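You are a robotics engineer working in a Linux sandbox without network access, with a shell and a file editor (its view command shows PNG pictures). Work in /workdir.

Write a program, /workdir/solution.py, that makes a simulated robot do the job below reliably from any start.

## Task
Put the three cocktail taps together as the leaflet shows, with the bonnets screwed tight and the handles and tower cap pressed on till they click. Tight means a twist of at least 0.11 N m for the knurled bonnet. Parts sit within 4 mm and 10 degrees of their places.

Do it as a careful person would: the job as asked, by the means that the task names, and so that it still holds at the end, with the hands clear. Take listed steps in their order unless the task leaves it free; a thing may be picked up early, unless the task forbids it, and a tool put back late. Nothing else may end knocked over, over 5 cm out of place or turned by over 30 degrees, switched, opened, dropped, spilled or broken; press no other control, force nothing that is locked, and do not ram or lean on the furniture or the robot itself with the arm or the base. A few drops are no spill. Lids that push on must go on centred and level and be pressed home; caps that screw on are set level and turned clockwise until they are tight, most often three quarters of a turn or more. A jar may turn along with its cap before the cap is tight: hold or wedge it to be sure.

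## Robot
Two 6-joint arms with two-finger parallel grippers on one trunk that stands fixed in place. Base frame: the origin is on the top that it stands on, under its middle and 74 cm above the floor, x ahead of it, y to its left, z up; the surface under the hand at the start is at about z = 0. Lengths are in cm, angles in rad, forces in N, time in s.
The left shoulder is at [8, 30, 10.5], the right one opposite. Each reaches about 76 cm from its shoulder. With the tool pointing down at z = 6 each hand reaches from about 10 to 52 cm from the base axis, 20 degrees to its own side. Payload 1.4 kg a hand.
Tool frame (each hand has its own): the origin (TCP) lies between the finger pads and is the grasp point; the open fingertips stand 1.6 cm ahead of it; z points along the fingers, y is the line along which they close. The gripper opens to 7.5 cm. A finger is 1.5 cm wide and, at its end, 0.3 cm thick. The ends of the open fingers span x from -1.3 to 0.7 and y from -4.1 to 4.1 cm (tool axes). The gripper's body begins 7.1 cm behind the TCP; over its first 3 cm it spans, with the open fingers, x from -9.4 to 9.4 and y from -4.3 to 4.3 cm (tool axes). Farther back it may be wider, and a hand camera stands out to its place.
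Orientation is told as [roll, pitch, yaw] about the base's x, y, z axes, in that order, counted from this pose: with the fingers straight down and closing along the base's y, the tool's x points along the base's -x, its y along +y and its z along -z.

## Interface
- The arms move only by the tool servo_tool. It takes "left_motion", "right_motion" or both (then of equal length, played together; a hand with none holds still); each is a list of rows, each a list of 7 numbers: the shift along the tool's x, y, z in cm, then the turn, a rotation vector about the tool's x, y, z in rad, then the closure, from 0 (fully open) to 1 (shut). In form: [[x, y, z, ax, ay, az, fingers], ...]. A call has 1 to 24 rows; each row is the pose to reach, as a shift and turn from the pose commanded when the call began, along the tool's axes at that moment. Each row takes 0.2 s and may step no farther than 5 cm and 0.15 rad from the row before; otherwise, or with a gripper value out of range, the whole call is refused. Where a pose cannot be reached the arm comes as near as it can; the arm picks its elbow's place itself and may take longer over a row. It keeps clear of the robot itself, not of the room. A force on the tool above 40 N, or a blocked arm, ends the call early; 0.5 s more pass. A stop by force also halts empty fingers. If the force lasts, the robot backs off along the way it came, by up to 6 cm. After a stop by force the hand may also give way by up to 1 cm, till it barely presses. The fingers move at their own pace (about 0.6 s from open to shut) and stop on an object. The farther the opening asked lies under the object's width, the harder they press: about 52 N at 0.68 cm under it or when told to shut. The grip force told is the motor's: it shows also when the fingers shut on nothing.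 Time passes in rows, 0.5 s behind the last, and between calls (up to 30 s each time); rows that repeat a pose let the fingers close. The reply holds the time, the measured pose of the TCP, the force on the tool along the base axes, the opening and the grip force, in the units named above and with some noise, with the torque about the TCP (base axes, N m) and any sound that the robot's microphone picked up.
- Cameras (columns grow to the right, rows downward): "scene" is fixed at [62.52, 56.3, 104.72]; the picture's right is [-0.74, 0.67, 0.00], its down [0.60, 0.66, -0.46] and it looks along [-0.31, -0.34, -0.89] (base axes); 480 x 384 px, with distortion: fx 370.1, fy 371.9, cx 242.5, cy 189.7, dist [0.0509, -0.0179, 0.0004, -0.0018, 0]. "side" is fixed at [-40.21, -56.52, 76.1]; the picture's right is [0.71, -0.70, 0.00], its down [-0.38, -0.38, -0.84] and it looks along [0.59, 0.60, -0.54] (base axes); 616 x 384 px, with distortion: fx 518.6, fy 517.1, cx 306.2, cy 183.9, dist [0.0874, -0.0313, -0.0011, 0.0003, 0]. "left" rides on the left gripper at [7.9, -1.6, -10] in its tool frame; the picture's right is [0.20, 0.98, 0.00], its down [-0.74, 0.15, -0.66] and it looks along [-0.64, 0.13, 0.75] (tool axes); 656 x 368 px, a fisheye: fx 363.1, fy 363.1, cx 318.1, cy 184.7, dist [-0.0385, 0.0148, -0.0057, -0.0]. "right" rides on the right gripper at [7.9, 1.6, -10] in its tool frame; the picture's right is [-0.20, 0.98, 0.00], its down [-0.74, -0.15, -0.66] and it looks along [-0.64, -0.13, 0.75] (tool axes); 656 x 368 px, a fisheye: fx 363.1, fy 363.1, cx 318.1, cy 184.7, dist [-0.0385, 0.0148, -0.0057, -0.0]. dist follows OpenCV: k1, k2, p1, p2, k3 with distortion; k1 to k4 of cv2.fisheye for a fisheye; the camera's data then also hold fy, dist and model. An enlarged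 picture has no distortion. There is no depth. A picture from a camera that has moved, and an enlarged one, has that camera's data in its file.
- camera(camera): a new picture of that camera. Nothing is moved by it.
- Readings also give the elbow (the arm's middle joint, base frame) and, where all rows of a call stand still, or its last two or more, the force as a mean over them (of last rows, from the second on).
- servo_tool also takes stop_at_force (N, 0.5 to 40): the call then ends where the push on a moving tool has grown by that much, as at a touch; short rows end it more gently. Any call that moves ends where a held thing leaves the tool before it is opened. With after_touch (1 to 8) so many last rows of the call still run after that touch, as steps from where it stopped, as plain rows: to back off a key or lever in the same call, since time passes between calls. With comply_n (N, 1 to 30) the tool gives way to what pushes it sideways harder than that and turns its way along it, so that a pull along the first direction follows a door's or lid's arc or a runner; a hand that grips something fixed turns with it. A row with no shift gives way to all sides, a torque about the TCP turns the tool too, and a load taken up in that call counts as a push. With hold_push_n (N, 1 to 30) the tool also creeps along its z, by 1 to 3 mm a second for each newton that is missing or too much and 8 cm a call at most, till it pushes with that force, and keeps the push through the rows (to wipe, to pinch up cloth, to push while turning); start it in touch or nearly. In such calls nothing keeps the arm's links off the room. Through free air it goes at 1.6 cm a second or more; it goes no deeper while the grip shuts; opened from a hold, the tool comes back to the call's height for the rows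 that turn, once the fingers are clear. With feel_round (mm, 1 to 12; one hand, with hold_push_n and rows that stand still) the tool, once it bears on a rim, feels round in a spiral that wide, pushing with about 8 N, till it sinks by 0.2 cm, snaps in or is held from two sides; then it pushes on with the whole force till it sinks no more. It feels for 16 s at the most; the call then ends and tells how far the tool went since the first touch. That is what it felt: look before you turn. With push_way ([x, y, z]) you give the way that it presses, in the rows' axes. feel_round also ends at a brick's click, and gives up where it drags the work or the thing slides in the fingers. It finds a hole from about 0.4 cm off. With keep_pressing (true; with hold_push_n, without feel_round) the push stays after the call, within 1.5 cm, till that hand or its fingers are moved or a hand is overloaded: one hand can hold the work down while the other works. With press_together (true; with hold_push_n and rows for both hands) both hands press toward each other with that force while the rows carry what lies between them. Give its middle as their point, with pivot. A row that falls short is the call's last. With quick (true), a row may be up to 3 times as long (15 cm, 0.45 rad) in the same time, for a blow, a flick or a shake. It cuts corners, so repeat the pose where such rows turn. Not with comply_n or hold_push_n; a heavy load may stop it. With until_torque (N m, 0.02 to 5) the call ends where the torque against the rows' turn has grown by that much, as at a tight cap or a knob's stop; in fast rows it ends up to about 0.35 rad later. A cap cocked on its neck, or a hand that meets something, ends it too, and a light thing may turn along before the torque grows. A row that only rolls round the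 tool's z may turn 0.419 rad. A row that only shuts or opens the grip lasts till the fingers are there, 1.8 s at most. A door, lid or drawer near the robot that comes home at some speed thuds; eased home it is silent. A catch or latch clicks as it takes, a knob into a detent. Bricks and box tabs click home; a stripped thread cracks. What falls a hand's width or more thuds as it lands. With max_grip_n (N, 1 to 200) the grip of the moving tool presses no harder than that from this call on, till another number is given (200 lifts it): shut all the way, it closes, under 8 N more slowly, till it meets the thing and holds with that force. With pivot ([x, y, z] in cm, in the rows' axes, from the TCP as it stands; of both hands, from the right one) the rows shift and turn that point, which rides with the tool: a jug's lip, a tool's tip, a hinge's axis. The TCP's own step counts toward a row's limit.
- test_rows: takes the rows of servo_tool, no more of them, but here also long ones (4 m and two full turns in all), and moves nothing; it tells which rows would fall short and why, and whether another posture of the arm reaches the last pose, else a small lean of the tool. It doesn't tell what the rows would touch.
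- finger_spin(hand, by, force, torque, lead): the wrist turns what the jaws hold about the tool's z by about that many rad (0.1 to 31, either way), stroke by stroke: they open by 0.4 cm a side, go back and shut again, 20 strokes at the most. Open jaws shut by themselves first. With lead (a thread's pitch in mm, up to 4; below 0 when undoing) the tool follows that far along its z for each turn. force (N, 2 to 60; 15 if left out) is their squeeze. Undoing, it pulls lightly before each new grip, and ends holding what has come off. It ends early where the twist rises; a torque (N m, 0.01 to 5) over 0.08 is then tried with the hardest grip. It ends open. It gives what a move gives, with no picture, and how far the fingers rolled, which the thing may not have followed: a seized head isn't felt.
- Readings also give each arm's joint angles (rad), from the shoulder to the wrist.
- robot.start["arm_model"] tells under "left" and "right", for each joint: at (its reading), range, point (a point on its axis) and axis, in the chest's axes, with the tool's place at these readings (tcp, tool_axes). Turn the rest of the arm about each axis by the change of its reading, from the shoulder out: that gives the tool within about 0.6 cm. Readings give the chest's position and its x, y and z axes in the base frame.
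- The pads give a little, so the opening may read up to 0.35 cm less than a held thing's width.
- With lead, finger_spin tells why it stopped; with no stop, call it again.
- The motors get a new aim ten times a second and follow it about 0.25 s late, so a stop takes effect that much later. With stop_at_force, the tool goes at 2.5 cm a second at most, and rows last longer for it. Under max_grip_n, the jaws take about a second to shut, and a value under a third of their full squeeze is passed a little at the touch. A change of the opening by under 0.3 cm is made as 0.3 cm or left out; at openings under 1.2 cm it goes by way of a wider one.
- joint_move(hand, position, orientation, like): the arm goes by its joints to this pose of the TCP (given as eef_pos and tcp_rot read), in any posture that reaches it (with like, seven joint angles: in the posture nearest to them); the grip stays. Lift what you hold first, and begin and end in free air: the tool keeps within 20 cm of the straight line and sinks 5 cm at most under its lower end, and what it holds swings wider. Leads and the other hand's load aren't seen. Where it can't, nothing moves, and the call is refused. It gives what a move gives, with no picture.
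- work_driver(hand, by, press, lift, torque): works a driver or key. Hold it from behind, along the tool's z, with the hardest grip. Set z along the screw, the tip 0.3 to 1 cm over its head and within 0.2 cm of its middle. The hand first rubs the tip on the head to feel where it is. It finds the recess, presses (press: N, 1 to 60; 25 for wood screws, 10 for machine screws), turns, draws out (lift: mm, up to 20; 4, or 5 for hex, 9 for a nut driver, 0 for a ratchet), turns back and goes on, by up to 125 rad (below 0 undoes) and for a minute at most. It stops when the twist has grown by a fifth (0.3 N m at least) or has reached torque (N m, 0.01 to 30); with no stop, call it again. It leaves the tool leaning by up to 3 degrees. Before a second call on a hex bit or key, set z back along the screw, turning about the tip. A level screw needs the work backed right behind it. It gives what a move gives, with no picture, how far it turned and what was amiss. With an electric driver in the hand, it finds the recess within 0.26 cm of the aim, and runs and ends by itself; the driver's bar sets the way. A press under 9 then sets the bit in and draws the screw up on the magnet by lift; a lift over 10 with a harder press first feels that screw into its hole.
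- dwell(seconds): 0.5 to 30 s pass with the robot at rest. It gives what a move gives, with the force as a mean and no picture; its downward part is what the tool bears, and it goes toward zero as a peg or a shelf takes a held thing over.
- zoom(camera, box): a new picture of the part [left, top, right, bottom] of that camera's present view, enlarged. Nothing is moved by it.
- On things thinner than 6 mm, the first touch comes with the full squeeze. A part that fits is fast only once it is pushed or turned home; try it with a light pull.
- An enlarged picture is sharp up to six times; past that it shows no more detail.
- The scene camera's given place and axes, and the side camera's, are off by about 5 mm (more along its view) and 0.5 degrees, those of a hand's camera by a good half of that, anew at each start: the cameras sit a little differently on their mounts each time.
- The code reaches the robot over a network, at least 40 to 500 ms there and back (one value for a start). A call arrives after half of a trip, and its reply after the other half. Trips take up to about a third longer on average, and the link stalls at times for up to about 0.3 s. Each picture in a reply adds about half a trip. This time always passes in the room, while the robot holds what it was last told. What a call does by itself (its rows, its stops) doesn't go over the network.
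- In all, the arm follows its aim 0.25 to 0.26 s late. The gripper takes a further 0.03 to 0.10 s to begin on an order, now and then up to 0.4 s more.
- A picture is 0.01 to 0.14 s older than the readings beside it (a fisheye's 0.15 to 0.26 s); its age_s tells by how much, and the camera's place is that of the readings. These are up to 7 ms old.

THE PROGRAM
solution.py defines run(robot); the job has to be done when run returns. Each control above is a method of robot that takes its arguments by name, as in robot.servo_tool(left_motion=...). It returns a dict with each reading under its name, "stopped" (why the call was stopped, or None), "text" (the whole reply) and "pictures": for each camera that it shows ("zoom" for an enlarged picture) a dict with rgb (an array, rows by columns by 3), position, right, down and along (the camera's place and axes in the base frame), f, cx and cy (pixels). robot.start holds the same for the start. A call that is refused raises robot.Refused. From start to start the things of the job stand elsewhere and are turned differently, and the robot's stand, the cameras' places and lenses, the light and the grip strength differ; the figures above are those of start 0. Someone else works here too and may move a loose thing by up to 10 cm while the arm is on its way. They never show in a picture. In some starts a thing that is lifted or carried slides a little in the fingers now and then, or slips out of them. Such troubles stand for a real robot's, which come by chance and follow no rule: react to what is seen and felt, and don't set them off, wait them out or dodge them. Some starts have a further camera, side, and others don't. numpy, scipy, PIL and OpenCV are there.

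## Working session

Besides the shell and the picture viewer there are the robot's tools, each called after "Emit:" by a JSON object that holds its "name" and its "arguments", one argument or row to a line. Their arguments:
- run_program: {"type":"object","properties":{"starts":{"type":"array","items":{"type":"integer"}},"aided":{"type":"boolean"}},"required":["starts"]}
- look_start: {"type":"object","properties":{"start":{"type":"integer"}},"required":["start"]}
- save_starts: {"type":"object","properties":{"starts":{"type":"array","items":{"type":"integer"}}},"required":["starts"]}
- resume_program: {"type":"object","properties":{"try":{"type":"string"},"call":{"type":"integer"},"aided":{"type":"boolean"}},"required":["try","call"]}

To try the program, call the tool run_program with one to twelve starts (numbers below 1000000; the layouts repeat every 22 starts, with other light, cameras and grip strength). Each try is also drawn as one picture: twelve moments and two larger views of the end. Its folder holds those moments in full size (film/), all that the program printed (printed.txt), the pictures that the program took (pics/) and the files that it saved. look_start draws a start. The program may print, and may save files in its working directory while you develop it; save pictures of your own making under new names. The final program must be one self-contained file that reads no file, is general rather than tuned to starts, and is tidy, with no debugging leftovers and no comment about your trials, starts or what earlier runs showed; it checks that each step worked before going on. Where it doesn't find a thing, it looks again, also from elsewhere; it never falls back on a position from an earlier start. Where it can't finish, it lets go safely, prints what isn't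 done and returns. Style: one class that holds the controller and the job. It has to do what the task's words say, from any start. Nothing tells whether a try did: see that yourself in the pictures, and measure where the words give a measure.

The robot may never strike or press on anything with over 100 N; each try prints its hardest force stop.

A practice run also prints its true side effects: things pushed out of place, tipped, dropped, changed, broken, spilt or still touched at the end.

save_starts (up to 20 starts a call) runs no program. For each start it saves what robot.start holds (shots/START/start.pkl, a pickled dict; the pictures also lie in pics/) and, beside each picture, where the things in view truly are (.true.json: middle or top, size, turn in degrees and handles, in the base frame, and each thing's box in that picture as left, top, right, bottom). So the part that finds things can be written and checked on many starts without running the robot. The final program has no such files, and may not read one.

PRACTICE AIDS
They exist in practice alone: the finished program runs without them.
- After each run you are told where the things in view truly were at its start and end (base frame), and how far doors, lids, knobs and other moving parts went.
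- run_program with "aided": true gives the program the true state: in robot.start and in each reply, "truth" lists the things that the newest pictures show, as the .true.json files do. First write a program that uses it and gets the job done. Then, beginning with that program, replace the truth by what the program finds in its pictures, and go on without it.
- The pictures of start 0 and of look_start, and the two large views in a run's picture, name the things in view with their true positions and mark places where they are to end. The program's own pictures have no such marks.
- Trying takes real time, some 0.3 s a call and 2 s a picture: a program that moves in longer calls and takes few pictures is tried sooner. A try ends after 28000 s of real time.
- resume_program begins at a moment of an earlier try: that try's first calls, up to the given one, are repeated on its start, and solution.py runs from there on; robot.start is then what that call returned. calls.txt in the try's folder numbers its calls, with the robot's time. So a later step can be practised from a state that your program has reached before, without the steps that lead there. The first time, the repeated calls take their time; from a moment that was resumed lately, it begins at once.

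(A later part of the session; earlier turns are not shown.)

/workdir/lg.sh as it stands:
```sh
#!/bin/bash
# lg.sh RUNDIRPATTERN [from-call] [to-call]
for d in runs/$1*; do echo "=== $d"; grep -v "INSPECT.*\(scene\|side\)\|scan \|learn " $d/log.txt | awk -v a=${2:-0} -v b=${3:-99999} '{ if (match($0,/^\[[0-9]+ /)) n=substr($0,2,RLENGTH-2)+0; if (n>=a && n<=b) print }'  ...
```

```bash
cd /workdir; W=200 ./lg.sh 045_start20 100 235 | grep -v "INSPECT.* no match\|SCAN" | head -90
```

```text
=== runs/045_start20
[103 202s] sight_place match 0.81 207 moved mm [0.2 -2.3 0.7] deg [-0.1 0.1 0. ]
[104 202s] sight_long match 0.86 257 moved mm [7.9 7.8 6.2] deg [-0.3 -0.9 1. ]
[104 202s] SEEN tray False [-14.99 0.77 1.22] up [-0.86 0.27] yaw -179.02 true [24.3, 11.2, 2.4] [1.3, 3.5] 91.0 0
[104 202s] nudge [0.06 0.77 -0.12]
[104 202s] prod left [-14.99 13.97 2.44] z [0.18 -0.18 -0.97]
[107 211s] sight_place match 0.84 240 moved mm [0.7 0.3 -0.6] deg [0.1 0.1 -0.1]
[109 217s] approach off mm [0.1 0.5 -0.5] deg [0.2 0. 0.2] F [-0.2, 0.1, 0.6] T [0.01, 0.04, -0.04] w 0.0 39.9
[113 224s] nudged True [0.01 -0.77 0. ] -0.0
[116 232s] sight_place match 0.67 388 moved mm [0.6 -0.2 1.4] deg [-0. 0. 0.2]
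[117 232s] sight_long match 0.79 312 moved mm [3. -3.6 -0.6] deg [-0.9 -3.5 -0.5]
[117 232s] SEEN tray False [-14.58 -0.37 0.55] up [-3.46 0.92] yaw -179.45 true [24.3, 10.6, 2.4] [1.3, 3.5] 91.0 0
[117 232s] nudge [-2.23 -0.54 -0.07]
[117 232s] prod right [-20. 0.18 1.78] z [0.5 0.3 -0.81]
[122 251s] sight_place match 0.71 350 moved mm [2.4 0.1 3.3] deg [-0. 0.8 -0.2]
[127 261s] approach off mm [1.3 1.2 -1.8] deg [0.3 -0.2 0.1] F [-2.5, 2.4, 3.6] T [-0.06, 0.11, 0.03] w 0.0 38.9
[131 269s] nudged True [2.22 0.02 0.13] 0.0
[134 274s] sight_place match 0.61 404 moved mm [0.8 1.1 -0.2] deg [0.3 0.2 0.1]
[135 274s] sight_long match 0.53 333 moved mm [-20.3 -11.6 4. ] deg [-0.2 -8.4 -0.8]
[135 274s] SETBACK the tray does not show where it was put true [23.7, 10.7, 2.4] [1.3, 3.5] 88.0 0
[135 274s] checkpoint setback 277
[135 274s] FIND tray
[138 282s] INSPECT tray right sure match 0.86 paint 0.0 share 0.8 own 0.44 n 189 at [-15.27 -0.49 1.3 ] -1.68 tilt 21.06
[140 288s] INSPECT tray right sure match 0.78 paint 0.0 share 0.91 own 0.27 n 253 at [-13.46 -0.18 0.41] -1.6 tilt 25.78
[140 288s] FOUND tray 13 [25.46 10.75 1.47] tilt 25.78 true [23.7, 10.7, 2.4] [1.3, 3.5] 88.0 0
[140 288s] fetch tray left tilt 30.0 w 0.35 [-0. -1. -0.]
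[145 304s] SETBACK the tray is not where it was true [23.7, 10.7, 2.4] [1.3, 3.5] 88.0 0
[145 304s] checkpoint setback 302
[145 304s] FIND tray
[150 315s] INSPECT tray left sure match 0.82 paint 0.0 share 0.89 own 0.34 n 229 at [-16.04 -0.83 0.87] -1.11 tilt 12.81
[152 325s] INSPECT tray left sure match 0.73 paint 0.0 share 0.95 own 0.48 n 300 at [-16.34 -0.46 0.74] -2.32 tilt 13.32
[152 325s] FOUND tray 21 [23.35 10.42 1.88] tilt 13.32 true [23.7, 10.7, 2.4] [1.3, 3.5] 88.0 0
[152 325s] fetch tray right tilt 30.0 w 0.35 [-0. -1. -0.]
[157 342s] INSPECT tray right sure match 0.84 paint 0.0 share 0.66 own 0.18 n 119 at [-16.29 0.31 0.72] -0.86 tilt 13.14
[161 351s] approach off mm [-0. -0. 1.3] deg [-0. -0.5 0.2] F [-1.7, 0.5, 5.3] T [0.01, 0.09, 0.0] w 2.52 0.1
[163 355s] lifted off mm [0. 0. 0.] deg [0. 0. 0.] F [0.4, 1.6, -2.4] T [-0.21, -0.06, -0.01] w 0.27 55.4
[163 355s] carry tray 15 15 top 4.23 tilt 14.07 cpu 0.0
[165 356s] sight_place match 0.83 110 moved mm [-0.7 -0.2 0.8] deg [0.2 0.1 -0.2]
[169 363s] approach off mm [0.3 0.5 0.9] deg [0.5 -0.3 -0.5] F [0.5, -0.6, -0.6] T [-0.15, 0.14, 0.05] w 0.27 55.6
[170 365s] > {'stop_at_force': 8} ['stopped in row 4 (right hand): FORCE']
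[170 365s] low off mm [2.7 0.8 5.7] deg [0.7 -1.1 -0.4] F [0.6, 2.9, 0.6] T [-0.17, 0.21, -0.03] w 0.27 55.2
[170 365s] true [27.8, 7.0, 3.1] [1.3, 5.0] 90.0 8
[170 365s] release off mm [2.7 0.8 3.2] deg [0.7 -1.1 -0.4] F [0.6, 2.9, 0.6] T [-0.17, 0.21, -0.03] w 0.27 55.2
[170 365s] true [27.8, 7.0, 3.1] [1.3, 5.0] 90.0 8
[175 376s] sight_place match 0.8 330 moved mm [-0.2 1.6 0.2] deg [0.3 0.2 0.3]
[176 376s] sight_long match 0.85 319 moved mm [6. 3.3 6.5] deg [0.3 0.3 -0.7]
[176 376s] SEEN tray False [-11.51 -3.36 1.25] up [0.35 -0.26] yaw -0.67 true [27.8, 7.1, 2.4] [1.3, 3.5] 89.0 0
[176 376s] nudge [-0.6 -0.05 0.08]
[176 376s] prod right [-13.62 -2.03 2.83] z [0.62 0.42 -0.66]
[179 387s] sight_place match 0.78 408 moved mm [-1.5 -0.9 0.6] deg [0.2 0. 0.5]
[181 392s] approach off mm [-0.2 -0.1 0.7] deg [-0.2 0.3 0.2] F [-0.7, -1.0, -0.6] T [-0.03, 0.0, 0.0] w 0.0 39.7
[185 400s] nudged True [-0.6 0.01 0. ] -0.0
[188 405s] sight_place match 0.82 395 moved mm [-1.3 1.2 0.2] deg [0.1 -0.2 -0. ]
[189 405s] sight_long match 0.83 287 moved mm [5.9 -0.5 6.2] deg [0.1 0.6 0.5]
[189 405s] SEEN tray False [-11.54 -3.39 1.22] up [0.61 -0.13] yaw -0.18 true [27.6, 7.0, 2.4] [1.3, 3.5] 90.0 0
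[189 405s] nudge [-0.53 -0.03 0.02]
[189 405s] prod left [-13.47 -4.11 2.73] z [0.71 -0.12 -0.7 ]
[194 428s] sight_place match 0.81 370 moved mm [-1.3 -2.4 -0.7] deg [-0.2 -0. -0. ]
[196 433s] approach off mm [0.4 -0.4 -0.8] deg [0.1 -0.3 -0.1] F [0.2, -0.2, 1.2] T [0.08, -0.03, 0.02] w 0.0 42.1
[200 440s] nudged True [-0.53 0. 0.01] 0.0
[203 446s] sight_place match 0.82 285 moved mm [0.1 -0.5 -0.5] deg [-0.1 0. 0.1]
[204 446s] sight_long match 0.82 257 moved mm [10.5 5.8 1. ] deg [0.1 -1.5 0.4]
[204 446s] SEEN tray False [-10.97 -2.81 0.7 ] up [-1.45 -0.09] yaw 0.26 true [27.4, 7.1, 2.4] [1.3, 3.5] 90.0 0
[204 446s] nudge [-1.22 2.8 -0.03]
[204 446s] prod right [-10.45 -15.81 2.19] z [0.42 0.41 -0.81]
[208 461s] sight_place match 0.69 373 moved mm [-3.5 -0.4 -1.6] deg [-0.2 -0.1 -0. ]
[210 466s] > {'stop_at_force': 14} ['stopped in row 5 (right hand): FORCE']
[211 469s] SETBACK something is in the right hand's way true [29.0, 9.7, 2.4] [1.3, 3.5] 89.0 0
[211 469s] checkpoint setback 466
[214 474s] sight_place match 0.7 418 moved mm [-0.3 1.3 -0.3] deg [0.2 0.1 0.4]
[215 474s] sight_long match 0.82 279 moved mm [2.5 12.2 10.7] deg [1.8 1.4 -0.7]
[215 474s] SEEN tray False [-10.76 -1.54 1.67] up [1.44 -1.78] yaw -0.43 true [29.0, 9.7, 2.4] [1.3, 3.5] 89.0 0
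[215 474s] nudge [-1.24 -0.3 0.05]
[215 474s] prod left [-12.68 -2.28 3.24] z [0.71 -0.12 -0.7 ]
[220 498s] sight_place match 0.75 419 moved mm [-1.2 -2.6 -0.7] deg [-0.3 -0.1 0.1]
[222 503s] approach off mm [0.2 -0.1 -0.2] deg [0.2 -0.1 0. ] F [0.9, 0.7, 0.3] T [0.04, -0.03, 0.02] w 0.0 42.2
[226 511s] nudged True [-1.24 0.01 0.03] 0.0
[229 518s] sight_place match 0.81 390 moved mm [-0.6 -1.3 0.1] deg [-0. -0. 0.]
[230 518s] sight_long match 0.83 272 moved mm [12.5 8.4 6.1] deg [0.2 0.5 -1.5]
[230 518s] SEEN tray False [-10.76 -0.69 1.21] up [0.48 -0.19] yaw -1.89 true [28.4, 9.7, 2.4] [1.3, 3.5] 88.0 0
[230 518s] nudge [-1.32 0.61 0.23]
[230 518s] prod right [-12.7 0.15 2.71] z [0.71 0.12 -0.7 ]
[235 539s] sight_place match 0.8 406 moved mm [-2.3 -0.2 0.1] deg [0.3 -0.1 -0. ]
```

```bash
cd /workdir && W=200 ./lg.sh 045_start20 722 790 | grep -v "INSPECT.* no match\|SCAN" | head -50;  W=200 ./lg.sh 045_start21 120 200 | grep -v "INSPECT.* no match\|SCAN" | head -50; W=200 ./lg.sh 045_start21 900 945 | grep -v "INSPECT.* no match\|SCAN" | head -50
```

```text
=== runs/045_start20
[722 1611s] measure_grip match 0.59 329 moved mm [-0.7 -0.9 0.7] deg [0. 0.3 0.1]
[722 1611s] release off mm [-0.3 -0.9 -0.6] deg [0.2 0.3 0.2] F [0.5, 2.0, 6.6] T [-0.09, 0.0, -0.02] w 1.78 21.7
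[722 1611s] true [29.2, 2.7, 19.9] [19.4, 20.4] 21.0 0
[725 1616s] sight_place match 0.79 1134 moved mm [0.3 0.1 -0.4] deg [-0.1 0. 0. ]
[726 1616s] sight_on_tower match 0.71 206 moved mm [-0.5 -0.8 0.8] deg [0.6 -0.5 -0. ]
[726 1616s] SEEN bush True [-10.08 -7.87 19.48] [0.3 -0.8 60. ] tilt 0.79 true [29.3, 2.7, 19.9] [19.4, 20.4] 21.0 0
[726 1616s] checkpoint done bush 1853
[726 1616s] STEP bonnet [-10.03 0. 19.1 ]
[726 1616s] fetch bonnet right tilt 40.0 w 2.9 [0. 0. 0.]
[730 1637s] INSPECT bonnet right sure match 0.71 paint 1.0 share 1.0 own 0.63 n 292 at [-17.73 -46.83 0.17] -80.0 tilt 0.83
[733 1643s] approach off mm [-0.2 -0.2 0.3] deg [-0. 0.1 0.1] F [-1.0, 0.4, 0.9] T [0.0, 0.05, 0.01] w 5.08 0.1
[735 1649s] lifted off mm [0. 0. 0.] deg [-0. 0. 0.] F [-0.6, -0.6, -1.6] T [-0.01, -0.02, 0.01] w 2.77 33.0
[735 1649s] carry bonnet 82 89 top 26.08 tilt 1.02 cpu 0.8
[738 1656s] measure_grip match 0.4 371 moved mm [1.1 0.3 3.7] deg [0.9 -0.8 -0.1]
[738 1656s] SETBACK the bonnet does not show in the hand true [29.3, 18.3, 19.7] [18.6, 20.8] -70.0 0
[738 1656s] checkpoint setback 1895
[738 1656s] carry bonnet 0 0 top 24.0 tilt 0.37 cpu 0.0
[740 1659s] measure_grip match 0.39 341 moved mm [0.6 3.2 3.1] deg [-1.7 1.4 0.2]
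[740 1659s] SETBACK the bonnet does not show in the hand true [29.3, 18.3, 19.7] [18.6, 20.8] -70.0 0
[740 1659s] checkpoint setback 1899
[740 1659s] carry bonnet 91 98 top 26.08 tilt 1.77 cpu 0.9
[742 1668s] > {'stop_at_force': 10} ['stopped in row 9 (right hand): FORCE']
[742 1668s] low off mm [-0.3 1.2 15.2] deg [0.4 0.5 0.2] F [-1.7, -0.3, 0.6] T [-0.05, 0.0, -0.01] w 2.73 31.5
[742 1668s] true [15.3, -21.1, 1.1] [0.0, 2.2] -116.0 0
[742 1668s] release off mm [-0.3 1.2 12.2] deg [0.4 0.5 0.2] F [-1.7, -0.3, 0.6] T [-0.05, 0.0, -0.01] w 2.73 31.5
[742 1668s] true [15.3, -21.1, 1.1] [0.0, 2.2] -116.0 0
[744 1672s] FIND bonnet
[747 1677s] INSPECT bonnet right sure match 0.62 paint 1.0 share 1.0 own 0.6 n 380 at [-17.36 -34.82 0.16] 80.0 tilt 0.29
[747 1677s] FOUND bonnet 6 [22.04 -23.96 1.26] tilt 0.29 true [15.3, -21.1, 1.1] [0.0, 2.2] -116.0 0
[747 1677s] fetch bonnet right tilt 40.0 w 2.9 [0. 0. 0.]
[750 1688s] INSPECT bonnet right sure match 0.65 paint 1.0 share 1.0 own 0.62 n 291 at [-17.42 -34.87 0.09] 80.0 tilt 0.19
[754 1696s] approach off mm [-0.4 0.7 0.1] deg [0.2 -0. -0.2] F [-1.4, 1.2, 0.1] T [0.01, 0.02, -0.01] w 5.12 0.0
[756 1702s] lifted off mm [0. 0. 0.] deg [0. 0. -0.] F [0.3, -0.2, -2.3] T [0.01, -0.06, 0.03] w 2.75 32.5
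[756 1702s] carry bonnet 89 101 top 25.7 tilt 0.29 cpu 0.8
[758 1708s] measure_grip match 0.66 335 moved mm [0.8 2.1 0.8] deg [0.1 -0.1 0. ]
[760 1711s] sight_place match 0.74 542 moved mm [0.6 -0.7 0.7] deg [0.2 0. -0.2]
[760 1711s] CROSS bonnet right hand [29.38 10.93 24.15] z [0.32 0.55] true [29.3, 18.3, 19.7] [18.6, 20.8] -70.0 0
[763 1717s] approach off mm [-0.4 -0.3 -0.1] deg [-0.1 0.1 -0.2] F [1.5, 3.4, 1.9] T [-0.03, 0.05, 0.0] w 2.75 31.9
[764 1720s] low off mm [1.8 1.1 4.5] deg [0.8 -0.4 0.1] F [0.0, 1.9, 6.3] T [-0.11, 0.07, -0.06] w 2.75 32.4
[764 1720s] true [29.3, 18.3, 19.7] [18.6, 20.8] -70.0 0
[765 1720s] measure_grip match 0.62 305 moved mm [0.1 0. 0. ] deg [0.1 -0.1 -0. ]
[765 1720s] release off mm [1.9 1.1 1.5] deg [0.9 -0.5 0.1] F [0.0, 1.9, 6.3] T [-0.11, 0.07, -0.06] w 2.75 32.4
[765 1720s] true [29.3, 18.3, 19.7] [18.6, 20.8] -70.0 0
[768 1724s] sight_place match 0.74 578 moved mm [-0.3 -0. -0.2] deg [0. 0. 0.1]
[769 1724s] sight_on_tower match 0.68 212 moved mm [1.2 1.7 -1.1] deg [1.2 -0.2 0. ]
[769 1724s] SEEN bonnet True [-9.91 0.2 18.99] [1. -0.8 60. ] tilt 1.22 true [29.3, 18.3, 19.7] [18.6, 20.8] -70.0 0
[771 1729s] sight_place match 0.72 523 moved mm [0.4 0.6 -0.6] deg [0.4 0.2 0.2]
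[774 1737s] approach off mm [-0.4 0.1 -0.8] deg [0.3 0.1 -0.4] F [-0.7, -0.8, -2.0] T [0.02, -0.04, 0.0] w 5.06 0.0
[776 1742s] stroke 10 (np.int64(9), False) [-0.06, -0.01, 0.04] true [29.3, 18.3, 19.7] [18.6, 20.8] -70.0 0
=== runs/045_start21
[123 198s] INSPECT bonnet left sure match 0.53 paint 1.0 share 1.0 own 0.46 n 361 at [-27.61 -33.28 0.1 ] 0.0 tilt 1.27
[123 198s] checkpoint ready 226
[123 198s] STEP tray [-12.1 0. 0.6]
[123 198s] fetch tray left tilt 10.0 w 0.35 [1. 0. 0.]
[127 210s] INSPECT tray left sure match 0.8 paint 0.0 share 0.74 own 0.18 n 194 at [-17.67 33.04 -0.17] 4.78 tilt 0.5
[130 216s] approach off mm [-0.5 0.1 0.4] deg [-0.2 0.1 0. ] F [0.1, -0.4, 0.3] T [0.01, 0.03, 0.04] w 2.51 0.1
[132 220s] lifted off mm [0. 0. 0.] deg [0. -0. 0.] F [0.4, 0.0, -2.9] T [0.01, -0.11, -0.05] w 0.28 51.4
[132 220s] carry tray 75 127 top 22.79 tilt 35.4 cpu 23.6
[133 244s] > {} ['stopped in row 7 (left hand): the held thing left the tool; the commanded pose is now the measured one']
[133 244s] SETBACK the tray slipped out of the fingers true [23.9, 39.9, 1.1] [0.0, 2.2] -109.0 0
[133 244s] checkpoint setback 288
[135 248s] FIND tray
[139 253s] INSPECT tray left sure match 0.77 paint 0.0 share 0.91 own 0.5 n 218 at [-15.96 29.45 -0.58] 160.48 tilt 7.03
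[141 259s] INSPECT tray left sure match 0.76 paint 0.0 share 0.95 own 0.59 n 325 at [-15.51 29.63 -0.36] 160.56 tilt 1.01
[141 259s] FOUND tray 13 [23.69 40.77 0.82] tilt 1.01 true [23.9, 39.9, 1.1] [0.0, 2.2] -109.0 0
[141 259s] fetch tray left tilt 10.0 w 0.35 [-1. -0. -0.]
[144 264s] INSPECT tray left sure match 0.61 paint 0.0 share 0.8 own 0.24 n 205 at [-16.38 30.66 -0.35] 161.05 tilt 1.47
[150 274s] approach off mm [-0.6 -0.4 1. ] deg [-0. 0.2 0. ] F [1.1, 0.6, 8.3] T [-0.03, 0.14, 0.01] w 2.51 0.3
[152 278s] lifted off mm [0. 0. 0.] deg [-0. -0. 0.] F [-0.4, 0.2, -3.8] T [-0.13, -0.04, 0.02] w 0.28 50.7
[152 278s] carry tray 66 106 top 7.78 tilt 1.85 cpu 12.1
[155 298s] sight_place match 0.8 104 moved mm [-0.2 -3.1 0.7] deg [-0.2 0.2 -0.1]
[158 303s] approach off mm [0.3 0.2 0.3] deg [0.1 0.3 -0.2] F [-1.1, -0.9, -2.2] T [0.18, 0.11, 0.02] w 0.28 51.0
[159 305s] low off mm [1. -2.2 -0.1] deg [-0.5 -0.2 -0.1] F [-0.5, 0.6, 0.0] T [-0.01, 0.05, 0.0] w 0.28 51.0
[159 305s] true [23.6, 3.7, 2.4] [1.3, 3.6] 90.0 0
[159 305s] release off mm [1. -2.2 -2.6] deg [-0.5 -0.2 -0.1] F [-0.5, 0.6, 0.0] T [-0.01, 0.05, 0.0] w 0.28 51.0
[159 305s] true [23.6, 3.7, 2.4] [1.3, 3.6] 90.0 0
[164 315s] sight_place match 0.74 319 moved mm [-0.4 -1.8 1.2] deg [-0.1 0. 0.1]
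[165 315s] sight_long match 0.66 287 moved mm [-0.5 1.4 9.7] deg [-0.1 1. -0.4]
[165 315s] SEEN tray False [-15.88 0.13 1.57] up [1.03 0.09] yaw -0.43 true [23.6, 3.7, 2.4] [1.3, 3.5] 90.0 0
[165 315s] nudge [3.86 -0.09 0.05]
[165 315s] prod right [-21.36 0.67 3.16] z [0.41 0.42 -0.81]
[169 330s] sight_place match 0.77 277 moved mm [0.5 -0.2 1.2] deg [-0.1 0. -0. ]
[171 335s] approach off mm [0.3 1.1 0.4] deg [0.3 0.1 0.2] F [-0.4, -2.1, 1.0] T [-0.01, 0.0, -0.05] w 0.0 39.3
[175 344s] nudged True [3.86 -0.03 -0.07] 0.0
[178 350s] sight_place match 0.73 348 moved mm [-0.2 -0.8 0. ] deg [-0.2 -0. -0. ]
[179 350s] sight_long match 0.58 279 moved mm [-9.3 1.7 -3.1] deg [-0.7 -0.6 -0. ]
[179 350s] SETBACK the tray does not show where it was put true [25.5, 3.4, 2.4] [1.3, 3.5] 75.0 0
[179 350s] checkpoint setback 412
[179 350s] FIND tray
[182 355s] INSPECT tray right sure match 0.82 paint 0.0 share 0.63 own 0.63 n 161 at [-13.86 -7.6 1.12] 165.71 tilt 1.88
[184 362s] INSPECT tray right sure match 0.85 paint 0.0 share 0.93 own 0.46 n 298 at [-13.68 -7.31 1.06] 166.17 tilt 1.11
[184 362s] FOUND tray 15 [25.33 3.81 2.24] tilt 1.11 true [25.5, 3.4, 2.4] [1.3, 3.5] 75.0 0
[184 362s] fetch tray left tilt 30.0 w 0.35 [0. 1. 0.]
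[189 377s] INSPECT tray left sure match 0.76 paint 0.0 share 0.77 own 0.26 n 190 at [-13.8 -7.33 1.21] 165.42 tilt 0.21
[195 387s] approach off mm [0.1 0.5 -1.1] deg [0.1 0.2 -0.2] F [-0.5, 0.5, 0.0] T [0.03, 0.01, 0.02] w 2.6 0.0
[197 391s] lifted off mm [0. 0. 0.] deg [0. 0. -0.] F [0.1, 0.2, -3.5] T [-0.23, 0.03, 0.0] w 0.28 50.6
[197 391s] carry tray 6 6 top 4.23 tilt 0.39 cpu 0.0
[199 393s] sight_place match 0.7 110 moved mm [0.8 -0.9 -1.1] deg [0. 0.1 -0. ]
=== runs/045_start21
[900 1979s] sight_place match 0.75 132 moved mm [0.7 -0.1 -1.2] deg [0.5 -0.4 0.3]
[903 1986s] approach off mm [-0.3 0.9 0.4] deg [0.4 -0.2 0. ] F [-0.4, -1.3, -1.5] T [0.07, 0.0, -0.04] w 0.0 35.7
[904 1987s] push [-10.62 -1.21 30.18] [0.47 0.81 -0.35] [-1.7, -2.3, 2.7] true [29.3, 10.6, 25.1] [21.0, 29.2] -20.0 0
[905 1989s] push [-10.69 -1.08 29.83] [0.47 0.81 -0.35] [0.5, -1.5, 8.8] true [29.4, 10.6, 25.1] [21.0, 29.2] -20.0 0
[906 1990s] push [-10.72 -1.1 29.33] [0.47 0.81 -0.35] [0.8, 0.0, 14.8] true [29.4, 10.6, 25.1] [21.0, 29.2] -20.0 0
[907 1992s] > {} ['heard: snap']
[907 1992s] push [-10.67 -1.32 28.66] [0.47 0.8 -0.37] [0.3, 0.5, 19.9] true [29.3, 10.5, 25.0] [20.8, 29.1] -20.0 1
[908 1994s] push [-10.63 -1.02 30.62] [0.47 0.82 -0.33] [0.7, 1.9, 1.7] true [29.3, 10.5, 25.0] [20.9, 29.1] -20.0 0
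[909 1996s] pressed true [29.3, 10.5, 25.0] [20.9, 29.1] -20.0 0
[909 1996s] checkpoint done handle 2277
[909 1996s] STEP handle [-10.03 -7.8 20.9 ]
[909 1996s] fetch handle right tilt 35.0 w 2.36 [0. 0. 0.]
[912 2003s] INSPECT handle right sure match 0.8 paint 0.6 share 1.0 own 0.77 n 236 at [8.59 -37.47 1.38] 5.87 tilt 0.45
[915 2009s] approach off mm [-0.1 0.2 -1.3] deg [-0.1 0. -0.1] F [2.0, 0.2, 0.8] T [-0.01, 0.02, 0.06] w 4.58 0.1
[917 2013s] lifted off mm [0. 0. 0.] deg [0. 0. -0.] F [0.5, -0.9, -1.5] T [0.01, -0.05, 0.01] w 2.28 51.0
[917 2013s] SETBACK a pose is out of the right arm's reach true [29.3, 10.5, 25.0] [20.9, 29.1] -20.0 0
[917 2013s] checkpoint setback 2288
[917 2013s] SETBACK a pose is out of the right arm's reach true [29.3, 10.5, 25.0] [20.9, 29.1] -20.0 0
[917 2013s] checkpoint setback 2288
[917 2013s] carry handle 47 47 top 5.52 tilt 6.27 cpu 0.0
[919 2019s] > {'stop_at_force': 10} ['stopped in row 8 (right hand): FORCE']
[919 2019s] low off mm [-1.7 0.2 16.1] deg [-0. -0.1 0.1] F [-1.0, -1.0, -0.2] T [-0.02, 0.02, -0.02] w 2.28 51.3
[919 2019s] true [29.3, 10.5, 25.0] [20.9, 29.1] -20.0 0
[919 2019s] release off mm [-1.7 0.2 13.1] deg [-0. -0.1 0.1] F [-1.0, -1.0, -0.2] T [-0.02, 0.02, -0.02] w 2.28 51.3
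[919 2019s] true [29.3, 10.5, 25.0] [20.9, 29.1] -20.0 0
[921 2022s] FIND handle
[924 2026s] INSPECT handle right sure match 0.79 paint 0.69 share 1.0 own 0.72 n 250 at [-17.06 -35.34 0.31] 70.0 tilt 0.18
[924 2026s] FOUND handle 3 [21.83 -24.19 4.41] tilt 0.18 true [29.3, 10.5, 25.0] [20.9, 29.1] -20.0 0
[924 2026s] fetch handle left tilt 40.0 w 2.36 [0. 0. 0.]
[929 2042s] INSPECT handle left sure match 0.78 paint 0.9 share 1.0 own 0.62 n 236 at [-16.94 -35.18 -0.18] -70.0 tilt 0.35
[933 2049s] approach off mm [0.1 0.4 -0.9] deg [0. -0.1 0.1] F [-1.0, 3.5, -0.8] T [0.0, 0.01, 0.02] w 4.6 0.1
[935 2054s] lifted off mm [0. 0. 0.] deg [-0. -0. -0.] F [-0.5, 2.2, -2.6] T [-0.04, -0.02, 0.03] w 2.25 50.9
[935 2054s] carry handle 39 40 top 25.76 tilt 2.94 cpu 0.7
[937 2058s] measure_grip match 0.74 253 moved mm [-0.7 1.3 -1. ] deg [-0.4 -0.7 0.1]
[939 2061s] sight_place match 0.71 298 moved mm [0.8 1. -0.3] deg [-0.2 -0.1 -0.2]
[939 2061s] CROSS handle left hand [28.82 3.43 27.18] z [0.4 -0.48] true [29.3, 10.5, 25.0] [20.9, 29.1] -20.0 0
[941 2064s] approach off mm [0. 0.4 -0.1] deg [0.1 -0.1 -0.1] F [2.4, -2.3, 2.9] T [0.05, 0.07, 0.03] w 2.25 51.2
[942 2067s] low off mm [0.6 -0.8 3.7] deg [-0.4 -0.6 -0.1] F [0.6, -0.4, 4.7] T [0.08, 0.05, -0.02] w 2.25 50.8
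[942 2067s] true [29.3, 10.5, 25.0] [20.9, 29.1] -20.0 0
[943 2067s] measure_grip match 0.75 252 moved mm [0.2 -0.1 -0.1] deg [0.3 0.5 -0.1]
[943 2067s] release off mm [0.9 -0.9 0.7] deg [-0.2 -0.2 -0.1] F [0.6, -0.4, 4.7] T [0.08, 0.05, -0.02] w 2.25 50.8
[943 2067s] true [29.3, 10.5, 25.0] [20.9, 29.1] -20.0 0
```

```bash
cd /workdir && ls && wc -l src/* && ls runs | tail -20 && ls old
```

```text
a.txt
b.txt
build.py
chk1.py
cl.py
col.py
dev.py
devrun.py
e1.py
ed.py
f1.py
f2.py
f3.py
f4.py
f5.py
fp.pkl
fp0.py
fp1.py
g1.py
g2.py
h1.py
h2.py
insp.py
k1.py
k2.py
kin.py
lg.sh
lib0.py
mk.sh
old
p1.pkl
p1.py
p2.pkl
p2.py
p2open.pkl
p2true.pkl
p3.py
p4.py
params.json
pics
q1.py
q2.py
q3.py
r1.py
r2.py
r3.py
r4.py
refine.py
runs
shots
show.py
sl.pkl
sl0.py
sl1.py
solution.py
sp.py
src
st4.py
st5.py
start0
study.py
study2.py
study3.py
sv.py
sv_leaflet,rack_19.pkl
sv_tray,grate,cap,bonnet,bush_20.pkl
svs.py
t1.pkl
t1.py
t2.pkl
t2.py
t3.py
t3_3.pkl
t3_6.pkl
t4.py
t5.py
t6.py
t7.py
tile.py
tl.py
tower.py
towers.pkl
view
vis.py
x1.py
x10.py
x2.py
x3.py
x4.py
x5.py
x6.py
x7.py
x8.py
x9.py
   261 src/a_geom.py
   333 src/b_vision.py
   284 src/c_shapes.py
   254 src/d_motion.py
   133 src/e_look.py
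   212 src/e_more.py
   565 src/f_work.py
   166 src/g_job.py
  2208 total
036_start79
037_start76
037_start79
038_start76
039_start88
039_start92
040_start88
040_start92
041_start100
041_start103
042_start60
042_start75
043_start60
043_start75
044_start82
044_start97
045_start112
045_start123
045_start20
045_start21
ba0.py
mont.py
p2.py
p3.py
p4.py
solution_041.py
src_0
src_025
src_030
src_032
src_035
src_036
src_037
src_040
src_043
src_044
survey.py
survey2.py
t1.py
t2.py
t3.py
t4.py
t5.py
t6.py
```

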